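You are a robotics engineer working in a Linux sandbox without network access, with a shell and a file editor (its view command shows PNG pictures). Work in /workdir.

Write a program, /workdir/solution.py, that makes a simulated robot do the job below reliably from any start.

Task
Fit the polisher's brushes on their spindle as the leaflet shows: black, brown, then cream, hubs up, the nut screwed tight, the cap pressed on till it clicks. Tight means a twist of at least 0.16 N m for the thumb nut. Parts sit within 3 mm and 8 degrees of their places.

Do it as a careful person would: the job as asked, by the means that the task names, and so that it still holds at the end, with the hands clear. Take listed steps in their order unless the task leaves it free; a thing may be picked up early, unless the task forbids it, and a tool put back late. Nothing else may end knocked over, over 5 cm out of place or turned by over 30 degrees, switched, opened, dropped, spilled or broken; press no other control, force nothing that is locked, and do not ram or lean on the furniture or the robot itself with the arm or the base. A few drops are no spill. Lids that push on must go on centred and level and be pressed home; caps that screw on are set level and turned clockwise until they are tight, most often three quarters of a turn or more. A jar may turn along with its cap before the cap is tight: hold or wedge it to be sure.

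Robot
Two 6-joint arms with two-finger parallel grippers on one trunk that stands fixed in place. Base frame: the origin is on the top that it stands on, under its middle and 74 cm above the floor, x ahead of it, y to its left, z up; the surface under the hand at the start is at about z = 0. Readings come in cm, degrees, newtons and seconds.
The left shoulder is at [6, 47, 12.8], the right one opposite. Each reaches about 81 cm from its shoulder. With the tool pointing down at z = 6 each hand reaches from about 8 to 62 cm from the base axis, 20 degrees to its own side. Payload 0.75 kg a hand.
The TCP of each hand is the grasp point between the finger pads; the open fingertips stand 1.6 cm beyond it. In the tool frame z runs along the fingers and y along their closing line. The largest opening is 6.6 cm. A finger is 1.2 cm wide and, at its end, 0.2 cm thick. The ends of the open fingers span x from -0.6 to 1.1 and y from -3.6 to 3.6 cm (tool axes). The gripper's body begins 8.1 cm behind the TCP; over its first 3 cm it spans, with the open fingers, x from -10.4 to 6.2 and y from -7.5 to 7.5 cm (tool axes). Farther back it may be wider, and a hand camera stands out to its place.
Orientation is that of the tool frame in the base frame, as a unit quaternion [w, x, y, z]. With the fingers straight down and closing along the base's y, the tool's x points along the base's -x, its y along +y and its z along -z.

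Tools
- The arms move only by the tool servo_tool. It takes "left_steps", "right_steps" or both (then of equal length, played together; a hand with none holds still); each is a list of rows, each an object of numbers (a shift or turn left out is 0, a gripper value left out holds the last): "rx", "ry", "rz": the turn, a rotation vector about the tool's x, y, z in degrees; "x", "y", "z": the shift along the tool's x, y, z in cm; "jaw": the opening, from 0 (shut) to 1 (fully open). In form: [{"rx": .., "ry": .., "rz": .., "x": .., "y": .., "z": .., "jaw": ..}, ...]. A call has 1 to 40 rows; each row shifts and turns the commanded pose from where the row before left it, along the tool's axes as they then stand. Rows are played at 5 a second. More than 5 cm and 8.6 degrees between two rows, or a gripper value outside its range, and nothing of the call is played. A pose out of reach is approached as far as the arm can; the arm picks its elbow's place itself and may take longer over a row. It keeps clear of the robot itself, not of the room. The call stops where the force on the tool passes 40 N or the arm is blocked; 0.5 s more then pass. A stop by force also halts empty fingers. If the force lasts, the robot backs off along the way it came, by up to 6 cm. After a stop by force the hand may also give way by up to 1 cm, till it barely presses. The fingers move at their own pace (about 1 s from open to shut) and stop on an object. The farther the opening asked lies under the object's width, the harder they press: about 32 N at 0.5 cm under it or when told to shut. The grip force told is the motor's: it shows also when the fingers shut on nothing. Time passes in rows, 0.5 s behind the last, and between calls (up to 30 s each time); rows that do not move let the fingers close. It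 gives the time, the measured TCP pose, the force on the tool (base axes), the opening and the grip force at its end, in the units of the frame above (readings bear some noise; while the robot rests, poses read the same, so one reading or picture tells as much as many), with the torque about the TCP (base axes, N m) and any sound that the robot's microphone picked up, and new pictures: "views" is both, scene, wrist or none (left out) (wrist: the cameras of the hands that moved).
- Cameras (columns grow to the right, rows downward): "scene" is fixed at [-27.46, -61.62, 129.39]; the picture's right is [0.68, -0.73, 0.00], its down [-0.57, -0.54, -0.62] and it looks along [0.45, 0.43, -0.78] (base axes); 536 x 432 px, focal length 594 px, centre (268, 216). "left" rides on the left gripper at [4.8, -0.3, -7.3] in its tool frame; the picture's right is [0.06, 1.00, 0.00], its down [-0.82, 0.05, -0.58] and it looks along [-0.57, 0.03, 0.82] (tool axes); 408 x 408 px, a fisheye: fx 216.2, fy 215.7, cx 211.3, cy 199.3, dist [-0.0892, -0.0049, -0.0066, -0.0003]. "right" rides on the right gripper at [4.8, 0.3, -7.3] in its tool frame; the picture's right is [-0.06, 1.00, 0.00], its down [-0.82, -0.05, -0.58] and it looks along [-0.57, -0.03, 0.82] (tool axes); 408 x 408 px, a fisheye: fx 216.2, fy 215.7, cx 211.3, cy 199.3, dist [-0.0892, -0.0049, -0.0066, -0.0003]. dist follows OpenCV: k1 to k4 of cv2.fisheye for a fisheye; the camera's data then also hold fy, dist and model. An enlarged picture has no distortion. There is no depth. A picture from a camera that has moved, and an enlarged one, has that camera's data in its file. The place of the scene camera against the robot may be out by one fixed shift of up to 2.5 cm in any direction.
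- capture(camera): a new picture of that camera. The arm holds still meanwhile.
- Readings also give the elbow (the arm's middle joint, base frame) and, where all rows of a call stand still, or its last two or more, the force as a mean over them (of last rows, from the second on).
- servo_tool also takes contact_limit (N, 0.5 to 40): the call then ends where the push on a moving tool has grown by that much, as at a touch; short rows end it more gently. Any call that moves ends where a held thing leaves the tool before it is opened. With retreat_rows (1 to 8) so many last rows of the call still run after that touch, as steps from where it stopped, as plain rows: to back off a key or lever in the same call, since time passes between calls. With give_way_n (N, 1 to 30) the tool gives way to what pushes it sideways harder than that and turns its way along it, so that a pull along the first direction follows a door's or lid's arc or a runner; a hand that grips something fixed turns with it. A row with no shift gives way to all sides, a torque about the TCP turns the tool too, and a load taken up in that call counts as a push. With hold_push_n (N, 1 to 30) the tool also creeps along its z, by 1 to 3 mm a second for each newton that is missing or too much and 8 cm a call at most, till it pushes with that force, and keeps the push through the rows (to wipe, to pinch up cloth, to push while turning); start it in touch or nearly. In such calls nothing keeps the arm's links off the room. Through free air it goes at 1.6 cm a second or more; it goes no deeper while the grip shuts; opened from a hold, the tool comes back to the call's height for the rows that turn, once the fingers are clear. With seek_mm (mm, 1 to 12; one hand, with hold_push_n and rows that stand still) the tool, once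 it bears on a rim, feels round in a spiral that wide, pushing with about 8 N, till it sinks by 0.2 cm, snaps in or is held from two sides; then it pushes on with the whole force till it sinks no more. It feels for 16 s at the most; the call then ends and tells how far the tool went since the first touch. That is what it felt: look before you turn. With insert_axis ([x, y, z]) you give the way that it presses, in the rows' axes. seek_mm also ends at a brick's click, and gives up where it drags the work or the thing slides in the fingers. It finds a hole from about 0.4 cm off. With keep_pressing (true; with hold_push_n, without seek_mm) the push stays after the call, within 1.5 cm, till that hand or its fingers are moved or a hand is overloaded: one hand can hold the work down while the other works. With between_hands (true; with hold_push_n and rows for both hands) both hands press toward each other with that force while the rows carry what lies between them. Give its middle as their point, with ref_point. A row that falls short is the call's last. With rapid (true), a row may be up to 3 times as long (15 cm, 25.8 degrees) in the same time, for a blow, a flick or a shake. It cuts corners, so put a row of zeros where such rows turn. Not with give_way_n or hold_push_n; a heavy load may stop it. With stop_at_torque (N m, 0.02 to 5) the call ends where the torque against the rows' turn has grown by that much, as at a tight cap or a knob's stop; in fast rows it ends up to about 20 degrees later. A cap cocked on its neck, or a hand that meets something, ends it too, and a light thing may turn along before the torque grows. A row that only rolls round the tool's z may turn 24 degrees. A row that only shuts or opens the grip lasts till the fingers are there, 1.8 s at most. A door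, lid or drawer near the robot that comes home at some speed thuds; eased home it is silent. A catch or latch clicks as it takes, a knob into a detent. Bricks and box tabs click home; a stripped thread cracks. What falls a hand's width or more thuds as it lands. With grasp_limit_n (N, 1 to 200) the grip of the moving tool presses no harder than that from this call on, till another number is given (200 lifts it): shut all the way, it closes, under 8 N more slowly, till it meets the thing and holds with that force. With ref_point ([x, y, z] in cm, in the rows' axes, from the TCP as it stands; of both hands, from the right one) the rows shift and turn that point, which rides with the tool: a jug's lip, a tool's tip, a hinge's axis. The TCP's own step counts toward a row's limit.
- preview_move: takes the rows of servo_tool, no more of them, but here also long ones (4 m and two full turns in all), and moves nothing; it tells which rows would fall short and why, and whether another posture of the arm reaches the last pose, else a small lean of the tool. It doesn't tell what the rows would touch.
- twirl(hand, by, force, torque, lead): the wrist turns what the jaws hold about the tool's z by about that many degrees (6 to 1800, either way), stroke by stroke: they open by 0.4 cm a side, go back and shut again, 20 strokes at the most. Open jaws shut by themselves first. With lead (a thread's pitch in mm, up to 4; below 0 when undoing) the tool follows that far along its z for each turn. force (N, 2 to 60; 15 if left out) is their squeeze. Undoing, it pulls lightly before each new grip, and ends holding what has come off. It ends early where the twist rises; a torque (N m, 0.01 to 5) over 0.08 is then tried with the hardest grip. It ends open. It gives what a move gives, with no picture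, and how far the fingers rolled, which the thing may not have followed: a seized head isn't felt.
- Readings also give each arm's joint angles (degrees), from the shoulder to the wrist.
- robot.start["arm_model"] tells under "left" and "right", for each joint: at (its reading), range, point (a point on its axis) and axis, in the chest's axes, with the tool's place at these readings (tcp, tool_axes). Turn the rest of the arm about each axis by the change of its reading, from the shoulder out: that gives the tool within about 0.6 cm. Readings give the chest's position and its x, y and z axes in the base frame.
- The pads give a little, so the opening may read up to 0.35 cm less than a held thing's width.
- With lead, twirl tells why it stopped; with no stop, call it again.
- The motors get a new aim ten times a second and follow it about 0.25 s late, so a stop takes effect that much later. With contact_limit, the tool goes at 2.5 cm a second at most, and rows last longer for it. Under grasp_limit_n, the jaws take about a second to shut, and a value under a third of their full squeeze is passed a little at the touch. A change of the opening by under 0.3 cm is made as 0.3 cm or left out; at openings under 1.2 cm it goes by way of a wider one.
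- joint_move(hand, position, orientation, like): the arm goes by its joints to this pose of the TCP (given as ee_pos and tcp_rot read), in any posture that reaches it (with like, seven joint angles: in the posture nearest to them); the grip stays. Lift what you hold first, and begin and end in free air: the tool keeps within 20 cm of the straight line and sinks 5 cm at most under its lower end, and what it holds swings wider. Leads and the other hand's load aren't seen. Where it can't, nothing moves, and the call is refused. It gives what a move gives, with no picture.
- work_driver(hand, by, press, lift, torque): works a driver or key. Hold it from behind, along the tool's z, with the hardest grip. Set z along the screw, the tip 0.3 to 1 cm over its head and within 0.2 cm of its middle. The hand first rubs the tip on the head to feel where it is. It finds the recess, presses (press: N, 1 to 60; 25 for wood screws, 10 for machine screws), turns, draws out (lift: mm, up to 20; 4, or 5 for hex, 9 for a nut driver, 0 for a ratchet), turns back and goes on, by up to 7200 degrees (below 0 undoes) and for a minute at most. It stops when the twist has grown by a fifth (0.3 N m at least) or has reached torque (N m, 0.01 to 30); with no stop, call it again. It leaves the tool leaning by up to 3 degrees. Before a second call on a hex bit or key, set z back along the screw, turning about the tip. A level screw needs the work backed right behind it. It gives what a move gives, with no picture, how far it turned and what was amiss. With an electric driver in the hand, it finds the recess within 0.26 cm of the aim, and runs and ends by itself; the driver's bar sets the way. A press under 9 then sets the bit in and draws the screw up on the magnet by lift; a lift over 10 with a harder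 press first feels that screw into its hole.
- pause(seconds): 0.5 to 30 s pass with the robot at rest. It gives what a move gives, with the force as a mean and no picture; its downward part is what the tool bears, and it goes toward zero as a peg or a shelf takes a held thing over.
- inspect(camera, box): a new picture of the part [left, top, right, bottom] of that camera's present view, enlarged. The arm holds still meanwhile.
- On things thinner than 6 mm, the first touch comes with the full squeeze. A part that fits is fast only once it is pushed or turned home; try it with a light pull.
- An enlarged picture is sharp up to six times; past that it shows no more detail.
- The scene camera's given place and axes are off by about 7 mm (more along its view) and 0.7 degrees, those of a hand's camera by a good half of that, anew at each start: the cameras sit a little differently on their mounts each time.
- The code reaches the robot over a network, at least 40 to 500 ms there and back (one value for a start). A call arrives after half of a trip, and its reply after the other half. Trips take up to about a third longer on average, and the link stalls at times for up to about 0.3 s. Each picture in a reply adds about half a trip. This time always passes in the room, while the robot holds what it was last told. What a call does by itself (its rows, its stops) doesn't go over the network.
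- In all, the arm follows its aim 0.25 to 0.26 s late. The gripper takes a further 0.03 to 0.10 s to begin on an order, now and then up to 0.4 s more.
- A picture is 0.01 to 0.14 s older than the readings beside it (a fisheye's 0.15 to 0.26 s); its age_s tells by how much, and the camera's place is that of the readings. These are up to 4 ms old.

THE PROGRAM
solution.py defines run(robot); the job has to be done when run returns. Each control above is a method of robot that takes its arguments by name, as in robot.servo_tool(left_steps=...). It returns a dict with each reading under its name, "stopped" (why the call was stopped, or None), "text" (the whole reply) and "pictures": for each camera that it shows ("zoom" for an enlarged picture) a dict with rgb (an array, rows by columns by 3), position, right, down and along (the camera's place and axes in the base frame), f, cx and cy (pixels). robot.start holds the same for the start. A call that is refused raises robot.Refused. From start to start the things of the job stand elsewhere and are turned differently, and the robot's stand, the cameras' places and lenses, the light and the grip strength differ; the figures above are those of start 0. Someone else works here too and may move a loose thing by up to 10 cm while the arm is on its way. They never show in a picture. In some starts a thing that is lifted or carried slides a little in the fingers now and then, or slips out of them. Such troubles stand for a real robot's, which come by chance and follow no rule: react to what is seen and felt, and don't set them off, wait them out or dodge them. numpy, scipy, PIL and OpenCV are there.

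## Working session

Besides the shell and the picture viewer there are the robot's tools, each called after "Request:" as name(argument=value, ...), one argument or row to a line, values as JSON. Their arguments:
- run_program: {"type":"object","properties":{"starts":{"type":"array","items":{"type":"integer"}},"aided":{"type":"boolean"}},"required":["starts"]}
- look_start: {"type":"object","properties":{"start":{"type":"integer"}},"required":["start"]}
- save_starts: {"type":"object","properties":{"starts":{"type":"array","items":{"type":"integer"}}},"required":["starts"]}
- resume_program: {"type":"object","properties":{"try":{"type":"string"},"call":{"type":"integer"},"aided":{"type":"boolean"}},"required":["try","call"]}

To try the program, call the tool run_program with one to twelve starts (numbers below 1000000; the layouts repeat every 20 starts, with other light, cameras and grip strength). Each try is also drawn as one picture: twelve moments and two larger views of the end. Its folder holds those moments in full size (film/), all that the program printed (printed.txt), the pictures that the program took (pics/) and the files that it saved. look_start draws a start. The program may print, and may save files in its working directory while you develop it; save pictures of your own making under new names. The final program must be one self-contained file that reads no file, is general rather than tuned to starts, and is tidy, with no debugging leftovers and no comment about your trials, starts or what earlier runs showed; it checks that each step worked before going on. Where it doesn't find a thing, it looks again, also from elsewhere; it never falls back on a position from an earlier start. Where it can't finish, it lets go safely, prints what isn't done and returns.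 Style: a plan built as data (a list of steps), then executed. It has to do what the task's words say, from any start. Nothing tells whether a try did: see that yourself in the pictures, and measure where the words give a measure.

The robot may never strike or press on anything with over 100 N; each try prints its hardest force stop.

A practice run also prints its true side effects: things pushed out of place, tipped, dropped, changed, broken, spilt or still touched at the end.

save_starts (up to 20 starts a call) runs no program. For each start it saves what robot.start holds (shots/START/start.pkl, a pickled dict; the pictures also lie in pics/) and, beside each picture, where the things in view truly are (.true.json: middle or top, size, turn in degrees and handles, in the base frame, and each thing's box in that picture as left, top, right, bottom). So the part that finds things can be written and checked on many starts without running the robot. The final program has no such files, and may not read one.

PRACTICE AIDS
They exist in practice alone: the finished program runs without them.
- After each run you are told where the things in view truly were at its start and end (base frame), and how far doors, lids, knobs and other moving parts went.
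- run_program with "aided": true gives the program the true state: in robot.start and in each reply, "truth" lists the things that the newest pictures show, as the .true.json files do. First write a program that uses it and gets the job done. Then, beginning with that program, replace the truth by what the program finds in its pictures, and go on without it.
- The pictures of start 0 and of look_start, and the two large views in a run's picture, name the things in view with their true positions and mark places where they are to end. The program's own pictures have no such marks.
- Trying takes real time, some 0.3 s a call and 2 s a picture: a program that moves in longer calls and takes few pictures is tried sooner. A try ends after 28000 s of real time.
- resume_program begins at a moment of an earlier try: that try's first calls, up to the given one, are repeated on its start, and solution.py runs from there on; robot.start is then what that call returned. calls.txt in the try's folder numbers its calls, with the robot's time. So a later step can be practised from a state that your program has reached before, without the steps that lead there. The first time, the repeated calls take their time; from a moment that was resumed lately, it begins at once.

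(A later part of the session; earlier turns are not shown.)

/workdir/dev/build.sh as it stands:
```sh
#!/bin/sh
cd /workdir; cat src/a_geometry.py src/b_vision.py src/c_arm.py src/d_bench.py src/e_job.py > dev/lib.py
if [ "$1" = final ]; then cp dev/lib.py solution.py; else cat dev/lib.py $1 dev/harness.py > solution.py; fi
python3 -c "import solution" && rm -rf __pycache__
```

```bash
cd /workdir && sed -n 1,290p src/e_job.py
```

```text
# ---------------------------------------------------------------- the job

# Where a hand looks at the table: bearing, reach and height, then the tool's swing, lean and sideways tilt.
SURVEY = ((20, 32, 31, 25, -5, 0), (-10, 42, 30, -30, 5, 12), (-35, 24, 31, 10, -10, -12), (-45, 40, 30, 35, 0, 0),
          (-60, 38, 30, -10, 15, -15), (-80, 28, 33, -35, -5, 10), (-85, 38, 30, 30, -8, 0))
SECOND_SURVEY = ((35, 26, 33, -20, -10, 0), (0, 30, 33, 20, 0, 0), (-20, 44, 31, 20, 10, 0), (-30, 32, 33, -25, -5, 0),
                 (-55, 28, 33, 25, -10, 0), (-65, 44, 31, -25, 0, 0), (-100, 26, 33, 15, -10, 0))
FITTING_LEANS = (30, 25, 35, 20)
CARRYING_LEANS = (20, 30, 10, 40, 0, 50, -10, -20, -30)
# Where a part is tried on the tip, along and across the arm.
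SEARCH = 0.15 * np.array([(0, 0), (0, 0), (1, 0), (-1, 0), (0, 1), (0, -1), (2, 0), (-2, 0), (1, 1), (-1, -1),
                          (1, -1), (-1, 1), (3, 0), (-3, 0)])
TWISTS = (0, 3, -3, 7, -7, 11, -11, 15, -15, 20, -20, 25, -25, 30)
RESTS = {BEARING: 18.5, NUT: 19.9, CAP: 20.9}      # where the round parts come to rest before they are driven home
NUT_SEAT = 19.0
CLEAR = 0.3                                        # from this quality on, a fit is believed
TIGHT = 0.28                                       # N m beyond the joints' friction: well over what is asked


class Job:
    def __init__(self, robot):
        self.robot = robot
        self.arms = [Arm(robot, side) for side in SHOULDER]
        self.main = None
        self.bench = Bench()
        self.views, self.sightings, self.groups = [], [], []
        self.carrier = self.load = None     # the arm that has a part in its fingers, and that part
        self.held = None                    # the part's pose in the tool's axes
        self.on_trial = None                # the part that may be on the spindle, but hasn't been seen in its place
        self.yaw = 0.0                      # the turn that it is to have on the spindle
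        self.offsets = itertools.cycle((0, 14, -14, 7, -7))     # so that a second look is from elsewhere

    # ---- finding things

    def use(self, arm):
        """Clears the way for this arm."""
        for other in self.arms:
            if other is not arm:
                other.park()
        arm.rise()

    def tour(self, arm, stations):
        self.use(arm)
        arm.open()
        outward, views = np.sign(SHOULDER[arm.side][1]), []
        for angle, reach, height, swing, lean, tilt in stations:
            pose = arm.facing(arm.place_at(angle, reach, height), outward * swing, lean) @ turn(0, math.radians(outward * tilt))
            arm.travel(arm.nearest(pose))
            views.append(arm.look())
        return views

    def survey(self):
        """Finds the parts and the spindle, and from these sightings the errors of both arms."""
        bench = self.bench
        for stations in (SURVEY, SECOND_SURVEY):
            for arm in self.arms:
                self.views += self.tour(arm, stations)
                arm.clear = finger_mask([view for view in self.views if view.arm is arm])
            for tolerance, kinds in ((9.0, [k for k in KINDS if STACK.count(k) < 2]), (3.0, KINDS), (1.2, KINDS)):
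                bench.bare[:] = False
                self.sightings = [sighting for view in self.views for sighting in bench.sight(view)]
                self.groups = [group for kind in kinds
                               for group in agreeing(self.sightings, kind, max(STACK.count(kind), 1), tolerance)]
                calibrate(self.arms, self.views, self.groups)
            if len(self.groups) > len(STACK):
                break
        plates = agreeing(self.sightings, PLATE, 1, 1.2)
        if not plates:
            raise Trouble('the spindle was not found')
        place, members = plates[0]
        turns = np.array([heading_of(fit_standing(sighting.view, PLATE, place)) for sighting in members])
        middle = turns[abs(wrap(turns[:, None] - turns, 180)).sum(1).argmin()]
        bench.spindle = shift(place) @ turn(2, math.radians(middle + np.median(wrap(turns - middle, 180))))
        self.main = min(self.arms, key=lambda arm: distance(SHOULDER[arm.side], place))

    def locate_tip(self):
        """Measures the spindle's tip from where the hand will work on it."""
        arm, bench = self.main, self.bench
        self.use(arm)
        arm.open()
        views = []
        for swing in next(self.offsets) + np.array([-45, -20, 0, 20, 45]):
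            arm.travel(arm.facing(apply(bench.spindle, (TIP.height + 3.0) * UP), swing, 30))
            views.append(arm.close_up(apply(bench.spindle, (TIP.height - 1.5) * UP), 3.0))
        for reach in (1.5, 0.3):
            fits = [(view, *fit_tip(view, bench.spindle[:3, 3], reach)) for view in views]
            sightings = [Sighting(view, TIP, view.ray(tip)) for view, tip, quality in fits if quality > CLEAR]
            groups = agreeing(sightings, TIP, 1, 0.8)
            if not groups or len(groups[0][1]) < 3:
                raise Trouble("the spindle's tip was not seen clearly")
            bench.spindle[:3, 3] = calibrate(self.arms, self.views + views, self.groups + groups)[-1]
        bench.take_stock(self.sightings)
        bench.map_walls()

    def circle_round(self, place):
        """Takes a hand's camera round a place, and yields its arm at each stop."""
        offset = next(self.offsets)
        for arm in sorted(self.arms, key=lambda arm: distance(SHOULDER[arm.side], place) - 12 * (arm is self.main)):
            self.use(arm)
            arm.open()
            poses = list(self.bench.viewpoints(arm, place, offset))
            for pose in poses:
                arm.travel(pose)
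                yield arm
            if len(poses) > 1:
                return

    def examine(self, place, reach, parts):
        """Looks closely whether one of these parts lies within reach of a place, and how."""
        views = [arm.close_up(place + UP, 8.0) for arm in self.circle_round(place)]
        if len(views) < 2:
            return
        pose, quality, part = max(((*fit_fallen(views, part.kind, place, reach), part) for part in parts), key=lambda result: result[1])
        if pose[2, 2] < 0 and part.kind not in ONE_WAY_UP:
            pose = flipped(part.kind, pose)
        if quality > CLEAR * (1.15 if part.kind in BRUSHES else 1.55) and distance(pose[:3, 3], self.bench.spindle[:3, 3]) > 1.0:
            part.pose, part.found = shift(pose[:3, 3]) if tilt_of(pose) < LEVEL / 2 else pose, True

    def hiding_places(self):
        """Where missing parts may be: round where they were, elsewhere on the table, or on top of something."""
        bench, views = self.bench, []
        for part in bench.missing():
            if part.pose is not None and not part.found:
                views += [bench.scan(arm.look()) for arm in self.circle_round(part.place)]
                yield from bench.strangers(views)
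        for stations in (SURVEY, SECOND_SURVEY):
            for arm in sorted(self.arms, key=lambda arm: arm is not self.main):
                views += [bench.scan(view) for view in self.tour(arm, stations)]
                yield from bench.strangers(views)
            yield from bench.perches()

    def search(self):
        tried = []
        for place, reach, parts in self.hiding_places() if self.bench.missing() else ():
            parts = [part for part in parts if not part.found]
            if parts and all(np.linalg.norm(place - other) > 1.5 for other in tried):
                tried.append(place)
                self.examine(place, reach, parts)
            if not self.bench.missing():
                return

    def find(self, kind):
        """The loose parts of this kind, first the one that lies nearest to the spindle."""
        self.search()
        parts = [part for part in self.bench.others() if part.kind is kind]
        if not parts:
            raise Trouble(f'the {kind.name} was not found')
        return sorted(parts, key=lambda part: distance(part.place, self.bench.spindle[:3, 3]))

    # ---- taking parts up and putting them down

    def choose(self, arm, part, pose, leans):
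        grasps = self.bench.grasps(arm, part.kind, pose, leans, self.bench.others(part), self.bench.stack)
        return next((grasp for grasp in itertools.islice(grasps, 12) if arm.allows(grasp.way)), None)

    def pick(self, arm, part, grasp):
        kind, (near, back) = part.kind, approach(grasp.pose, grasp.away)
        self.use(arm)
        arm.open(opening_for(kind))
        arm.come_down_to(back)
        self.bench.scan(arm.look())
        view = arm.close_up(apply(grasp.part, (kind.height - 0.5) * UP), kind.grip / 2 + 1.6)
        pose, quality = fit_close(view, kind, grasp.part)
        if not part.found or quality < 1.3 * CLEAR:
            part.found = False
            raise Trouble(f'the {kind.name} is not where it was')
        goal = shift(pose[:3, 3] - grasp.part[:3, 3]) @ grasp.pose
        part.pose, part.found = pose, False
        try:
            arm.move(approach(goal, grasp.away)[0])
            arm.settle(shift(grasp.away) @ goal, 0.15, 3)
            if arm.settle(goal, 0.2, 2) > 0.45:
                raise Trouble(f'the fingers did not get down round the {kind.name}')
            self.take(arm, part, pose)
        except Trouble:
            arm.open(opening_for(kind))
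            raise
        finally:
            arm.move(near, 1.0)
            arm.move(back)
        self.check_hold()

    def take(self, arm, part, pose):
        arm.shut(15 if part.kind is CAP else 30)
        self.carrier, self.load, self.held = arm, part, inv(arm.pose()) @ pose
        self.held[1, 3] -= apply(self.held, part.kind.level * UP)[1]
        self.check_hold()

    def check_hold(self):
        if not self.carrier.holds(self.load.kind):
            raise Trouble(f'the {self.load.kind.name} is not in the fingers')

    def held_pose(self):
        return self.carrier.pose() @ self.held

    def measure_held(self):
        """Looks how the part lies in the fingers. Tells whether it was seen clearly."""
        arm, kind = self.carrier, self.load.kind
        self.check_hold()
        view = arm.close_up(apply(self.held_pose(), (kind.height - 0.4) * UP), kind.grip / 2 + 1.0)
        pose, quality = fit_held(view, kind, self.held_pose(), arm.pose()[:3, 1])
        if quality > 1.3 * CLEAR:
            self.held = inv(arm.pose()) @ pose
        return quality > 1.3 * CLEAR

    def release(self):
        self.carrier.open(opening_for(self.load.kind))
        self.carrier = self.load = None

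    def put_down(self, spot, grasp):
        """Sets the held part on the table, as nearly upright as the gripper can lean."""
        arm, part, (near, back) = self.carrier, self.load, approach(grasp.pose, UP)
        arm.come_down_to(back)
        clearance = 0.0 if self.measure_held() else 0.4
        goal = tool_pose(spot, heading_of(grasp.pose, 1) - 90, np.clip(slant_of(self.held), *LEANS))
        points = apply(goal @ self.held, hull(part.kind))
        lowest = min(points[:, 2].min(), apply(goal, hand_points(part.kind.grip))[:, 2].min())
        goal = shift((spot - points.mean(0)) * (1, 1, 0) + (clearance - lowest) * UP) @ goal
        arm.move(shift(2.5 * UP) @ goal)
        arm.settle(shift(0.8 * UP) @ goal, 0.2, 2)
        arm.move(goal, 0.5, free=False)
        self.check_hold()
        part.pose, part.found = shift(spot), tilt_of(self.held_pose()) < LEVEL
        self.release()
        arm.move(shift(3.0 * UP) @ goal)
        arm.move(back)

    def spots_for(self, arm, part, slant):
        """Where this arm can put a part down, and how: within the main hand's reach if that can be done."""
        bench, others = self.bench, self.bench.others(part)
        for taker in (self.main, arm):
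            for spot in bench.free_spots(part.kind, others, (arm, taker))[:40]:
                if any(bench.grasps(taker, part.kind, shift(spot), FITTING_LEANS[:1], others, STACK, (1.2,))):
                    release = self.choose(arm, part, shift(spot), (np.clip(slant, *LEANS),))
                    if release:
                        yield spot, release

    def free_hand(self):
        """After a mishap, lets go of what a hand still holds: on the spindle if it is there, else on the table."""
        arm, part = self.carrier, self.load
        if arm is None:
            return
        if self.threaded():
            return self.let_go()
        if arm.holds(part.kind):
            for spot, release in self.spots_for(arm, part, slant_of(self.held)):
                return self.put_down(spot, release)
            raise Trouble(f'there is no room to put the {part.kind.name} down')
        part.pose = self.held_pose()
        self.release()

    def relocate(self, part):
        """Moves a part to where the main hand can take it, or at least out of the stack's way, and rights it if need be."""
        grasps = [(arm, self.choose(arm, part, part.pose, CARRYING_LEANS)) for arm in self.arms]
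        grasps = [(arm, grasp, slant_of(inv(grasp.pose) @ grasp.part)) for arm, grasp in grasps if grasp]
        for arm, grasp, slant in sorted(grasps, key=lambda g: abs(g[2] - np.clip(g[2], *LEANS)) - 10 * (g[0] is self.main)):
            for spot, release in self.spots_for(arm, part, slant):
                self.pick(arm, part, grasp)
                return self.put_down(spot, release)
        raise Trouble(f'no hand can get at the {part.kind.name}')

    def arrange(self):
        """Moves aside the parts that the growing stack would hem in."""
        bench = self.bench
        for index, kind in list(enumerate(STACK))[2:]:
            parts = self.find(kind)
            part = parts[min(STACK[:index].count(kind), len(parts) - 1)]
            others = [other for other in bench.others(part) if other.kind in STACK[index:]]
            if distance(part.place, bench.spindle[:3, 3]) < 25 and not any(
                    any(bench.grasps(arm, kind, part.pose, CARRYING_LEANS, others, STACK[:index], (0.9,))) for arm in self.arms):
                self.relocate(part)

    # ---- the spindle

    def on_spindle(self, height, twist=0.0, offset=(0.0, 0.0)):
        """The tool's pose that has the held part's foot at this height on the spindle."""
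        place = self.bench.spindle[:3, 3]
        outward = turn(2, math.radians(bearing(self.main.side, place)))
        return shift(place + apply(outward, (*offset, height))) @ turn(2, math.radians(self.yaw + twist)) @ inv(self.held)

    def held_height(self):
        return self.held_pose()[2, 3]

    def threaded(self):
        """Whether the held part has the spindle in its bore."""
        pose = self.held_pose()
        return distance(pose[:3, 3], self.bench.spindle[:3, 3]) < 0.5 and pose[2, 3] < TIP.height - 0.35 and pose[2, 2] > 0.97

    def sink(self, height, twist=0.0, offset=(0.0, 0.0), force=6.0, wiggle=0.0):
```

```bash
cd /workdir && sed -n 291,540p src/e_job.py; cat dev/harness.py; cat dev/x_drop.py
```

```text
        """Lowers the held part step by step, pushing up to force where it stops. Tells whether it got to that height."""
        push = 0.0
        while push <= force:
            before, wiggle = self.held_height(), -wiggle
            if before < height:
                return True
            self.main.move(self.on_spindle(before - 0.35, twist + wiggle * (push > 0), offset), 0.5, free=False, push=push)
            push = push + 3.0 if self.held_height() > before - 0.12 else max(push - 3.0, 0.0)
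        return False

    def aim(self):
        """Measures the held part and chooses its turn on the spindle, with the hand leaning away from its shoulder."""
        if not self.measure_held() or not -5 < slant_of(self.held) < 54:
            raise Trouble(f'the {self.load.kind.name} lies askew in the fingers')
        self.yaw = bearing(self.main.side, self.bench.spindle[:3, 3]) - heading_of(inv(self.held), 2)
        if self.load.kind.hexagon:
            self.yaw += wrap(heading_of(self.bench.spindle) - self.yaw, 60)

    def enter(self):
        """Gets the held part over the spindle's tip."""
        arm = self.main
        for offset in SEARCH:
            self.aim()
            arm.settle(self.on_spindle(TIP.height + 0.35, 0.0, offset), 0.07, 6)
            if self.sink(TIP.height - 0.3, 0.0, offset) and self.sink(TIP.height - 0.7, force=15.0, wiggle=4.0):
                if self.measure_held() and self.threaded():
                    return
            arm.move(self.on_spindle(TIP.height + 0.8, 0.0, offset), 0.5, free=False)
        raise Trouble(f'the {self.load.kind.name} does not go over the tip')

    def key(self):
        """Gets the held part's bore onto the shaft's six-sided length, and lowers it as far as the hand can follow."""
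        arm, kind, seat = self.main, self.load.kind, seat_of(self.bench.stack)
        arm.move(self.on_spindle(HEXAGON_TOP + 0.4), 1.0, free=False)
        for twist in TWISTS:
            if self.sink(HEXAGON_TOP - 0.55, twist):
                lean = math.degrees(math.acos(-self.on_spindle(seat)[2, 2]))
                lowest = TIP.height - np.interp(lean, (20, 30), (8.3, 10.3)) - kind.level
                if self.held_height() > max(seat, lowest) + 0.4:
                    arm.move(self.on_spindle(max(seat, lowest) + 0.15, twist), 1.0, free=False)
                return
        raise Trouble(f'the {kind.name} does not go onto the six-sided shaft')

    def let_go(self):
        arm = self.main
        arm.relax()
        self.release()
        arm.move(arm.pose() @ shift(-5.0 * UP))

    def hover(self, swing=0.0):
        """Brings the main hand, open, to just above the spindle."""
        arm = self.main
        self.use(arm)
        arm.open()
        arm.come_down_to(arm.facing(apply(self.bench.spindle, (TIP.height + 3.0) * UP), swing + next(self.offsets), 25))

    def height_on_spindle(self, kind, rest):
        """How high the foot of such a part is on the spindle, by the main hand's camera; None if there is none."""
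        place = self.bench.spindle[:3, 3]
        for low, high in ((rest - 0.8, rest + 0.8), (HEXAGON_TOP - 1.0, TIP.height)):
            view = self.main.close_up(place + ((low + high) / 2 + kind.height - 0.5) * UP, kind.grip / 2 + (high - low + 1.5) / 2)
            height, quality = fit_height(view, kind, place, low, high)
            if quality > CLEAR:
                return height
        return None

    def fetch(self, part):
        """Brings a part from the table to above the spindle's tip."""
        arm, kind = self.main, part.kind
        for _ in range(6):
            grasp = part.found and tilt_of(part.pose) < LEVEL and self.choose(arm, part, part.pose, FITTING_LEANS)
            if grasp:
                self.pick(arm, part, grasp)
                above = apply(self.bench.spindle, (TIP.height + 2.0 + kind.level) * UP)
                return arm.come_down_to(arm.facing(above, 0, slant_of(self.held)))
            if part.found:
                self.relocate(part)
            self.search()
        raise Trouble(f'the {kind.name} cannot be brought within reach')

    def retake(self, part, height):
        """Takes a part again that has stuck on the spindle."""
        arm, place = self.main, apply(self.bench.spindle, height * UP)
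        grasp = arm.facing(place + part.kind.level * UP, 0, FITTING_LEANS[0])
        arm.open(opening_for(part.kind))
        arm.move(grasp @ shift(-4.0 * UP))
        arm.settle(grasp, 0.15, 3)
        self.take(arm, part, shift(place))
        self.aim()

    def fit(self, kind):
        """Takes the next part as far as its place on the spindle, from wherever it is now."""
        arm, bench = self.main, self.bench
        rest, height = RESTS.get(kind, seat_of(bench.stack)), None
        highest = TIP.height - 0.6 if kind is BEARING else rest + 0.45
        if self.on_trial:
            self.hover()
            height = self.height_on_spindle(kind, rest)
        if height is None or height > highest:
            if height is None:
                self.on_trial = None
                self.fetch(self.find(kind)[0])
                self.on_trial = self.load
            else:
                self.retake(self.on_trial, height)
            if not self.threaded():
                self.enter()
            if kind.hexagon:
                self.key()
            else:
                self.sink(rest + 0.05, force=12.0 if kind is BEARING else 6.0, wiggle=4.0)
            self.let_go()
            height = self.height_on_spindle(kind, rest)
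        if height is None or height > highest:
            raise Trouble(f'the {kind.name} is not in its place')
        bench.loose.remove(self.on_trial)
        bench.stack.append(kind)
        self.on_trial = None

    def press(self, height, opening, swing, most, done=lambda: False):
        """Presses with the fingertips on the top of the stack, ever harder, till done says so or with the most force."""
        def fingertips(level):
            return arm.facing(apply(self.bench.spindle, level * UP), swing, 20, FINGERTIP)

        arm = self.main
        arm.move(fingertips(TIP.height + 2.5))
        arm.open(opening)
        arm.settle(fingertips(max(TIP.height, height) + 0.8), 0.08)
        arm.settle(fingertips(height + 0.4), 0.08, 3)
        arm.move(fingertips(height), free=False)
        force, level = 8, apply(arm.pose(), FINGERTIP)[2]
        try:
            while force <= most and not done():
                arm.steer(arm.solve(fingertips(level))[None], free=False, push=force)
                before, level = level, apply(arm.pose(), FINGERTIP)[2]
                force += 4 * (level > before - 0.25)
        except Stopped:
            pass
        arm.move(fingertips(TIP.height + 2.5), 1.0, free=False)
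        arm.open()
        arm.move(arm.pose() @ shift(-2.0 * UP))

    def seat_bearing(self):
        seat, height = seat_of(self.bench.stack[:-1]), TIP.height
        self.hover()
        for swing, most, tolerance in ((0, 32, 0.05), (45, 36, 0.1), (-45, 40, 0.2), (0, 44, 0.25)):
            height = self.height_on_spindle(BEARING, min(height, RESTS[BEARING]))
            if height is None:
                raise Trouble('the bearing was not seen on the spindle')
            self.press(height + BEARING.height, 1.5, swing, most)
            if (self.height_on_spindle(BEARING, seat) or TIP.height) < seat + tolerance:
                return
        raise Trouble('the bearing does not go home')

    def turn_nut(self, frictions):
        """Turns the nut one stroke on, the hand swinging round the spindle. Tells whether it has got tight."""
        arm, place, swings = self.main, apply(self.bench.spindle, 20.05 * UP), np.linspace(56, -56, 15)
        arm.settle(arm.facing(place, swings[0], 20), 0.1, 3)
        arm.shut(40)
        if not arm.holds(NUT):
            raise Trouble('the nut is not in the fingers')
        try:
            arm.steer(arm.solve(arm.facing(place, swings[1:], 20)), free=False, stop_at_torque=0.2)
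        except Stopped:
            pass
        swing, tight = wrap(heading_of(arm.pose(), 2) - bearing(arm.side, place), 360), False
        if swing < -45:
            frictions.append(arm.read('torque')[2])
        for step in range(1, 8) if swing >= -45 else ():
            arm.move(arm.facing(place, swing - 3 * step, 20), free=False)
            tight = arm.read('torque')[2] > np.median(frictions) + TIGHT
            if tight:
                break
        arm.relax()
        arm.open(opening_for(NUT))
        arm.steer(arm.solve(arm.facing(place, np.r_[swing, swings[swings > swing][::-1]], 20)))
        return tight

    def tighten(self):
        arm, frictions = self.main, [0.15]
        self.hover(40)
        arm.open(opening_for(NUT))
        arm.move(arm.facing(apply(self.bench.spindle, (TIP.height + 1.2) * UP), 56, 20))
        if not any(self.turn_nut(frictions) for _ in range(32)):
            raise Trouble('the nut does not get tight')
        arm.move(arm.pose() @ shift(-5.0 * UP))
        if (self.height_on_spindle(NUT, NUT_SEAT) or TIP.height) > NUT_SEAT + 0.25:
            raise Trouble('the nut is not down on the bearing')

    def click_cap(self):
        def clicked():
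            return any('snap' in sound for sound in self.main.sounds[heard:])

        self.hover()
        height, heard = self.height_on_spindle(CAP, RESTS[CAP]), len(self.main.sounds)
        if height is None:
            raise Trouble('the cap was not seen on the spindle')
        self.press(height + CAP.height, 0.0, 0, 44, clicked)
        if not clicked():
            raise Trouble('the cap did not click')

    def withdraw(self):
        for arm in self.arms:
            arm.open()
            arm.park()

    def attempt(self, step, *arguments, tries=8):
        """Does a step, after a mishap anew. Tells whether it got done."""
        for _ in range(tries):
            try:
                self.free_hand()
                step(self, *arguments)
                return True
            except (Trouble, self.robot.Refused) as trouble:
                print(f'Mishap: {trouble}.')
        return False


PLAN = [
    ('survey the table', Job.survey),
    ("locate the spindle's tip", Job.locate_tip),
    ('move aside what lies too near the spindle', Job.arrange),
    ('fit the lower flange', Job.fit, FLANGE),
    ('fit the black brush', Job.fit, BLACK),
    ('fit the lower spacer', Job.fit, SPACER),
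    ('fit the brown brush', Job.fit, BROWN),
    ('fit the upper spacer', Job.fit, SPACER),
    ('fit the cream brush', Job.fit, CREAM),
    ('fit the upper flange', Job.fit, FLANGE),
    ('fit the bearing', Job.fit, BEARING),
    ('press the bearing home', Job.seat_bearing),
    ('set the thumb nut on', Job.fit, NUT),
    ('screw the thumb nut tight', Job.tighten),
    ('set the cap on', Job.fit, CAP),
    ('press the cap till it clicks', Job.click_cap),
]


def run(robot):
    job = Job(robot)
    for index, (_, *step) in enumerate(PLAN):
        if not job.attempt(*step):
            print('Not done: ' + '; '.join(name for name, *_ in PLAN[index:]) + '.')
            break
    else:
        print('All steps are done.')
    job.attempt(Job.withdraw)


# ---- dev harness (not part of the final program)
import pickle as _pk, time as _tm, traceback as _tb, builtins as _bi, zlib as _zl
_F=None
def note(*a):
    _bi.print(f'[{len(LOG.log)}]',*a,file=_F,flush=True)
def print(*a):
    note('PRINT',*a); _bi.print(len(LOG.log),*a)
class _Logged:
    def __init__(s, r): s._r=r; s.start=r.start; s.Refused=r.Refused; s.log=[]; s.notes=[]; s.truth=[]
    def __getattr__(s, n):
        f=getattr(s._r,n)
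        def g(**k):
            r=f(**k); s.log.append((n,k,r))
            if r.get('pictures'): s.truth=r.get('truth') or []
            if r.get('stopped') or r.get('heard') or 'out of reach' in r['text'] and n!='preview_move': note('   !',n,r.get('stopped'),r.get('heard'),r['text'][-150:] if 'out of reach' in r['text'] else '')
            if 'left the tool' in str(r.get('stopped')) or 'thud' in str(r.get('heard')):
                s.pause(seconds=1.0); T=s.capture(camera='scene').get('truth') or []; 
                note('   AFTERDROP',[(t['name'],t['centre'],t['yaw'],t['tilt']) for t in T if t['tilt']>6 or (t['foot_top_z'][0]>.15 and not _onsp(t,T))])
            return r
        return g
def _onsp(t,T): return JOB.bench.spindle is not None and distance(t['centre'],JOB.bench.spindle[:3,3])<1.2
def _r(x): return np.round(x,2)
def _tr(kind,p):
    T=[t for t in LOG.truth if (kind.name.split()[-1] in t['name'] and (kind is FLANGE)==('flange' in t['name']))]
    if not T: return None
    t=min(T,key=lambda t:np.linalg.norm(np.array(t['centre'])-p-kind.height/2*UP)); return t['centre'],t['yaw'],t['tilt']
def _wrapm(cls,name,post=None,pre=None):
    f=getattr(cls,name)
    def g(self,*a,**k):
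        if pre: pre(self,*a,**k)
        r=f(self,*a,**k)
        if post: post(self,r,*a,**k)
        return r
    setattr(cls,name,g)
def _wrapf(name,post):
    f=globals()[name]
    def g(*a,**k):
        r=f(*a,**k); post(r,*a,**k); return r
    globals()[name]=g
def _keep(what,view,kind,guess,res,**k):
    LOG.notes.append(dict(what=what,call=len(LOG.log),pose=view.pose.copy(),kind=kind.name,guess=guess,res=res,truth=LOG.truth,**k))
def _tilt(p): return round(tilt_of(p),1)
_wrapf('fit_close',lambda r,v,k,p:(_keep('close',v,k,p,r[0],q=r[1]),note('  close',k.name,_r(p[:3,3]),'->',_r(r[0][:3,3]),'tilt',_tilt(p),'q',_r(r[1]),_tr(k,r[0][:3,3]))))
_wrapf('fit_held',lambda r,v,k,p,c,*a:(_keep('held',v,k,p,r[0],q=r[1],closing=c,tool=v.arm.pose()),note('  held',k.name,'d',_r((r[0]-p)[:3,3]),'at',_r(r[0][:3,3]),'tilt',_tilt(r[0]),'yaw',round(heading_of(r[0])%60,1),'q',_r(r[1]),_tr(k,r[0][:3,3]))))
_wrapf('fit_tip',lambda r,v,p,b:(_keep('tip',v,TIP,p.copy(),r[0],q=r[1]),note('  tip',_r(r[0]),'q',_r(r[1]))))
_wrapf('fit_height',lambda r,v,k,p,lo,hi:(_keep('height',v,k,p.copy(),r[0],q=r[1],lo=lo,hi=hi),note('  height',k.name,round((lo+hi)/2,2),'->',_r(r[0]),'q',_r(r[1]),_tr(k,p+r[0]*UP))))
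_wrapm(Job,'locate_tip',lambda j,r:note('spindle',_r(j.bench.spindle[:3,3]),round(heading_of(j.bench.spindle),1),j.main.side,round(distance(SHOULDER[j.main.side],j.bench.spindle[:3,3]),1),[_r(a.errors) for a in j.arms]))
_wrapm(Job,'survey',lambda j,r:note('survey',len(j.views),[(m[0].kind.name,len(m)) for p,m in j.groups],_r(j.bench.spindle[:3,3])))
_wrapm(Job,'pick',pre=lambda j,a,p,g:note('pick',p.kind.name,a.side,_r(p.place),'lean',round(slant_of(inv(g.pose))),'slant',round(slant_of(inv(g.pose)@g.part)),'swing',round(wrap(heading_of(g.pose,1)-90-bearing(a.side,p.place),360))))
_wrapm(Job,'put_down',pre=lambda j,s,g:note('put',j.load.kind.name,j.carrier.side,_r(s)))
_wrapm(Job,'tour',pre=lambda j,a,st:note('tour',a.side,len(st),[p.kind.name for p in j.bench.loose if not p.found]))
_wrapm(Job,'take',lambda j,r,a,p,*x:note('  take',_r(a.read('gripper_width')),_r(a.read('gripper_force')),'in tool',_r(apply(j.held,p.kind.level*UP)),a.read('wrist_force')))
def _sunk(j,r,h,twist=0,offset=(0,0),**k):
    p=(j.main.pose()@j.held)[:3,3]-j.bench.spindle[:3,3]; note('  sink',round(h,2),twist,_r(offset),r,_r(apply(turn(2,-math.radians(bearing(j.main.side,j.bench.spindle[:3,3]))),p)),j.main.read('wrist_force'))
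_wrapm(Job,'sink',_sunk)
_wrapm(Arm,'settle',lambda a,r,*x,**k:note('    settle',_r(r)))
_wrapm(Arm,'relax',pre=lambda a:note('    relax',_r(apply(a.pose(),GRIP)),'swing',round(wrap(heading_of(a.pose(),2)-bearing(a.side,apply(a.pose(),GRIP)),360)),a.read('wrist_force'),a.read('torque')))
_wrapm(Arm,'steer',lambda a,r,*x,**k:(k.get('push') or 0)>7 and note('    push',k['push'],_r(apply(a.pose(),FINGERTIP)),a.read('wrist_force')))
def _setjob(j,r):
    global JOB; JOB=j
_wrapm(Job,'__init__',pre=_setjob)
def _fallen(r,views,k,p,reach):
    c=apply(r[0],k.height/2*UP); LOG.notes.append(dict(what='fallen',call=len(LOG.log),poses=[v.pose.copy() for v in views],kind=k.name,guess=p,reach=reach,res=r[0],q=r[1],truth=LOG.truth))
    note('  fallen',k.name,_r(p),_r(reach),len(views),'->',_r(c),'tilt',_tilt(r[0]),'head',round(heading_of(r[0],2)),'q',_r(r[1]),_tr(k,c-k.height/2*UP))
_wrapf('fit_fallen',_fallen)
_wrapm(Bench,'strangers',lambda b,r,v:note('  strangers',len(v),[(_r(p[:2]),round(x,1),[q.kind.name for q in ps]) for p,x,ps in r]))
PLAN=[(n,getattr(Job,f.__name__),*a) for n,f,*a in PLAN]
_run=run
def run(robot):
    np.set_printoptions(precision=2,suppress=True,linewidth=250)
    global LOG,_F
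    LOG=_Logged(robot); t=_tm.process_time(); _F=open('notes.txt','w')
    try: _run(LOG)
    except Exception: note(_tb.format_exc()); _bi.print(_tb.format_exc()[-500:])
    finally:
        _pk.dump((robot.start,LOG.log,LOG.notes),open('log.pkl','wb')); _bi.print('cpu',round(_tm.process_time()-t),'calls',len(LOG.log))

# ---- dev experiment: drop parts at random tilts, then get them upright again
def x_drop(job, kind, rng, height=None):
    part = job.find(kind)[0]
    for _ in range(4):
        arm = min(job.arms, key=lambda a: distance(SHOULDER[a.side], part.place))
        grasp = job.choose(arm, part, part.pose, (30, 20, 40, 10))
        if grasp: break
        job.relocate(part); job.search()
    job.pick(arm, part, grasp)
    spot = job.bench.free_spots(BLACK, job.bench.others(part), (arm,))[rng.integers(25)]
    for _ in range(200):
        lean = rng.uniform(-55, -5); roll = rng.uniform(-30, 30)
        pose = arm.facing(spot + (height or rng.uniform(13, 22)) * UP, rng.uniform(-100, 100), lean) @ turn(0, math.radians(roll))
        if arm.reaches(np.array([*arm.overhead(pose)[::-1], pose])) and arm.allows(np.array([*arm.overhead(pose)[::-1], pose])): break
    arm.come_down_to(pose)
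    part.pose = job.held_pose(); job.release()
    LOG.pause(seconds=2.0); arm.rise(); LOG.capture(camera=arm.side)
    note('DROPPED', kind.name, _r(part.place), _tr(kind, part.place))
    XP.append(part)
def x_right(job):
    part = XP[-1]
    for _ in range(6):
        job.search()
        if not part.found: raise Trouble('not found')
        if tilt_of(part.pose) < LEVEL:
            note('RIGHT', part.kind.name, _r(part.place), _tr(part.kind, part.place)); return
        job.relocate(part)
    raise Trouble('not righted')
XP = []
def run(robot):
    job = Job(robot)
    rng = np.random.default_rng(int(abs(robot.start['left_wrist_force'][0] * 1000 + robot.start['right_ee_pos'][0] * 100)))
    job.attempt(Job.survey); job.attempt(Job.locate_tip)
    for kind in [(CAP, SPACER, BEARING, NUT, FLANGE, BLACK, BROWN, CREAM, CAP)[k] for k in rng.permutation(9)[:6]]:
        if job.attempt(x_drop, kind, rng, tries=2) and not job.attempt(x_right, tries=2):
            note('GAVEUP', kind.name)
            if not XP[-1].found: job.bench.loose.remove(XP[-1])
    job.attempt(Job.withdraw)
```

```bash
cd /workdir && rm -rf bak/src4 && cp -r src bak/src4 && sh dev/build.sh && cat dev/sum.py && ls runs | tail -20 && df -h . | tail -1
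```

```text
import sys,glob,re
for d in sorted(glob.glob(f'runs/{int(sys.argv[1]):03d}_start*'),key=lambda d:int(d.split('start')[1])):
    try: L=open(d+'/notes.txt').read().split('\n')
    except: continue
    ent=[];key=[];push=[];cur=None;tw=''
    for l in L:
        m=re.search(r'pick (\w+)',l)
        if m: cur=m.group(1)
        if ' sink 21.2 ' in l and 'False' in l: ent.append(cur[:3])
        if ' sink 17.35 ' in l and 'False' in l: key.append(cur[:3])
        m=re.search(r'push (\d+)',l)
        if m: 
            if not push or int(m.group(1))<push[-1]: push.append(0)
            push[-1]=int(m.group(1))
    cnt=lambda x:' '.join(f'{k}{x.count(k)}' for k in dict.fromkeys(x))
    i=[k for k,l in enumerate(L) if 'pick cap' in l]
    rl=[l for l in L[:i[-1]] if 'relax' in l][-4:] if i else []
    print(d.split('_')[1],'| entry',cnt(ent),'| key',cnt(key),'| push',push,'| twist',[l.split()[-1].strip(']') for l in rl],'|',[l for l in L if 'PRINT' in l][-1][:60] if any('PRINT' in l for l in L) else L[-3:])
    for l in L:
        if 'AFTERDROP' in l and '[]' not in l or ' ! ' in l and 'force' in l: print('     ',l[:200])
023_start5
023_start6
023_start7
023_start8
023_start9
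024_start0
024_start10
024_start11
024_start13
024_start14
024_start15
024_start16
024_start17
024_start18
024_start19
024_start22
024_start3
025_start1
025_start2
025_start4
/dev/vda        252G  4.2G   77G   6% /
```

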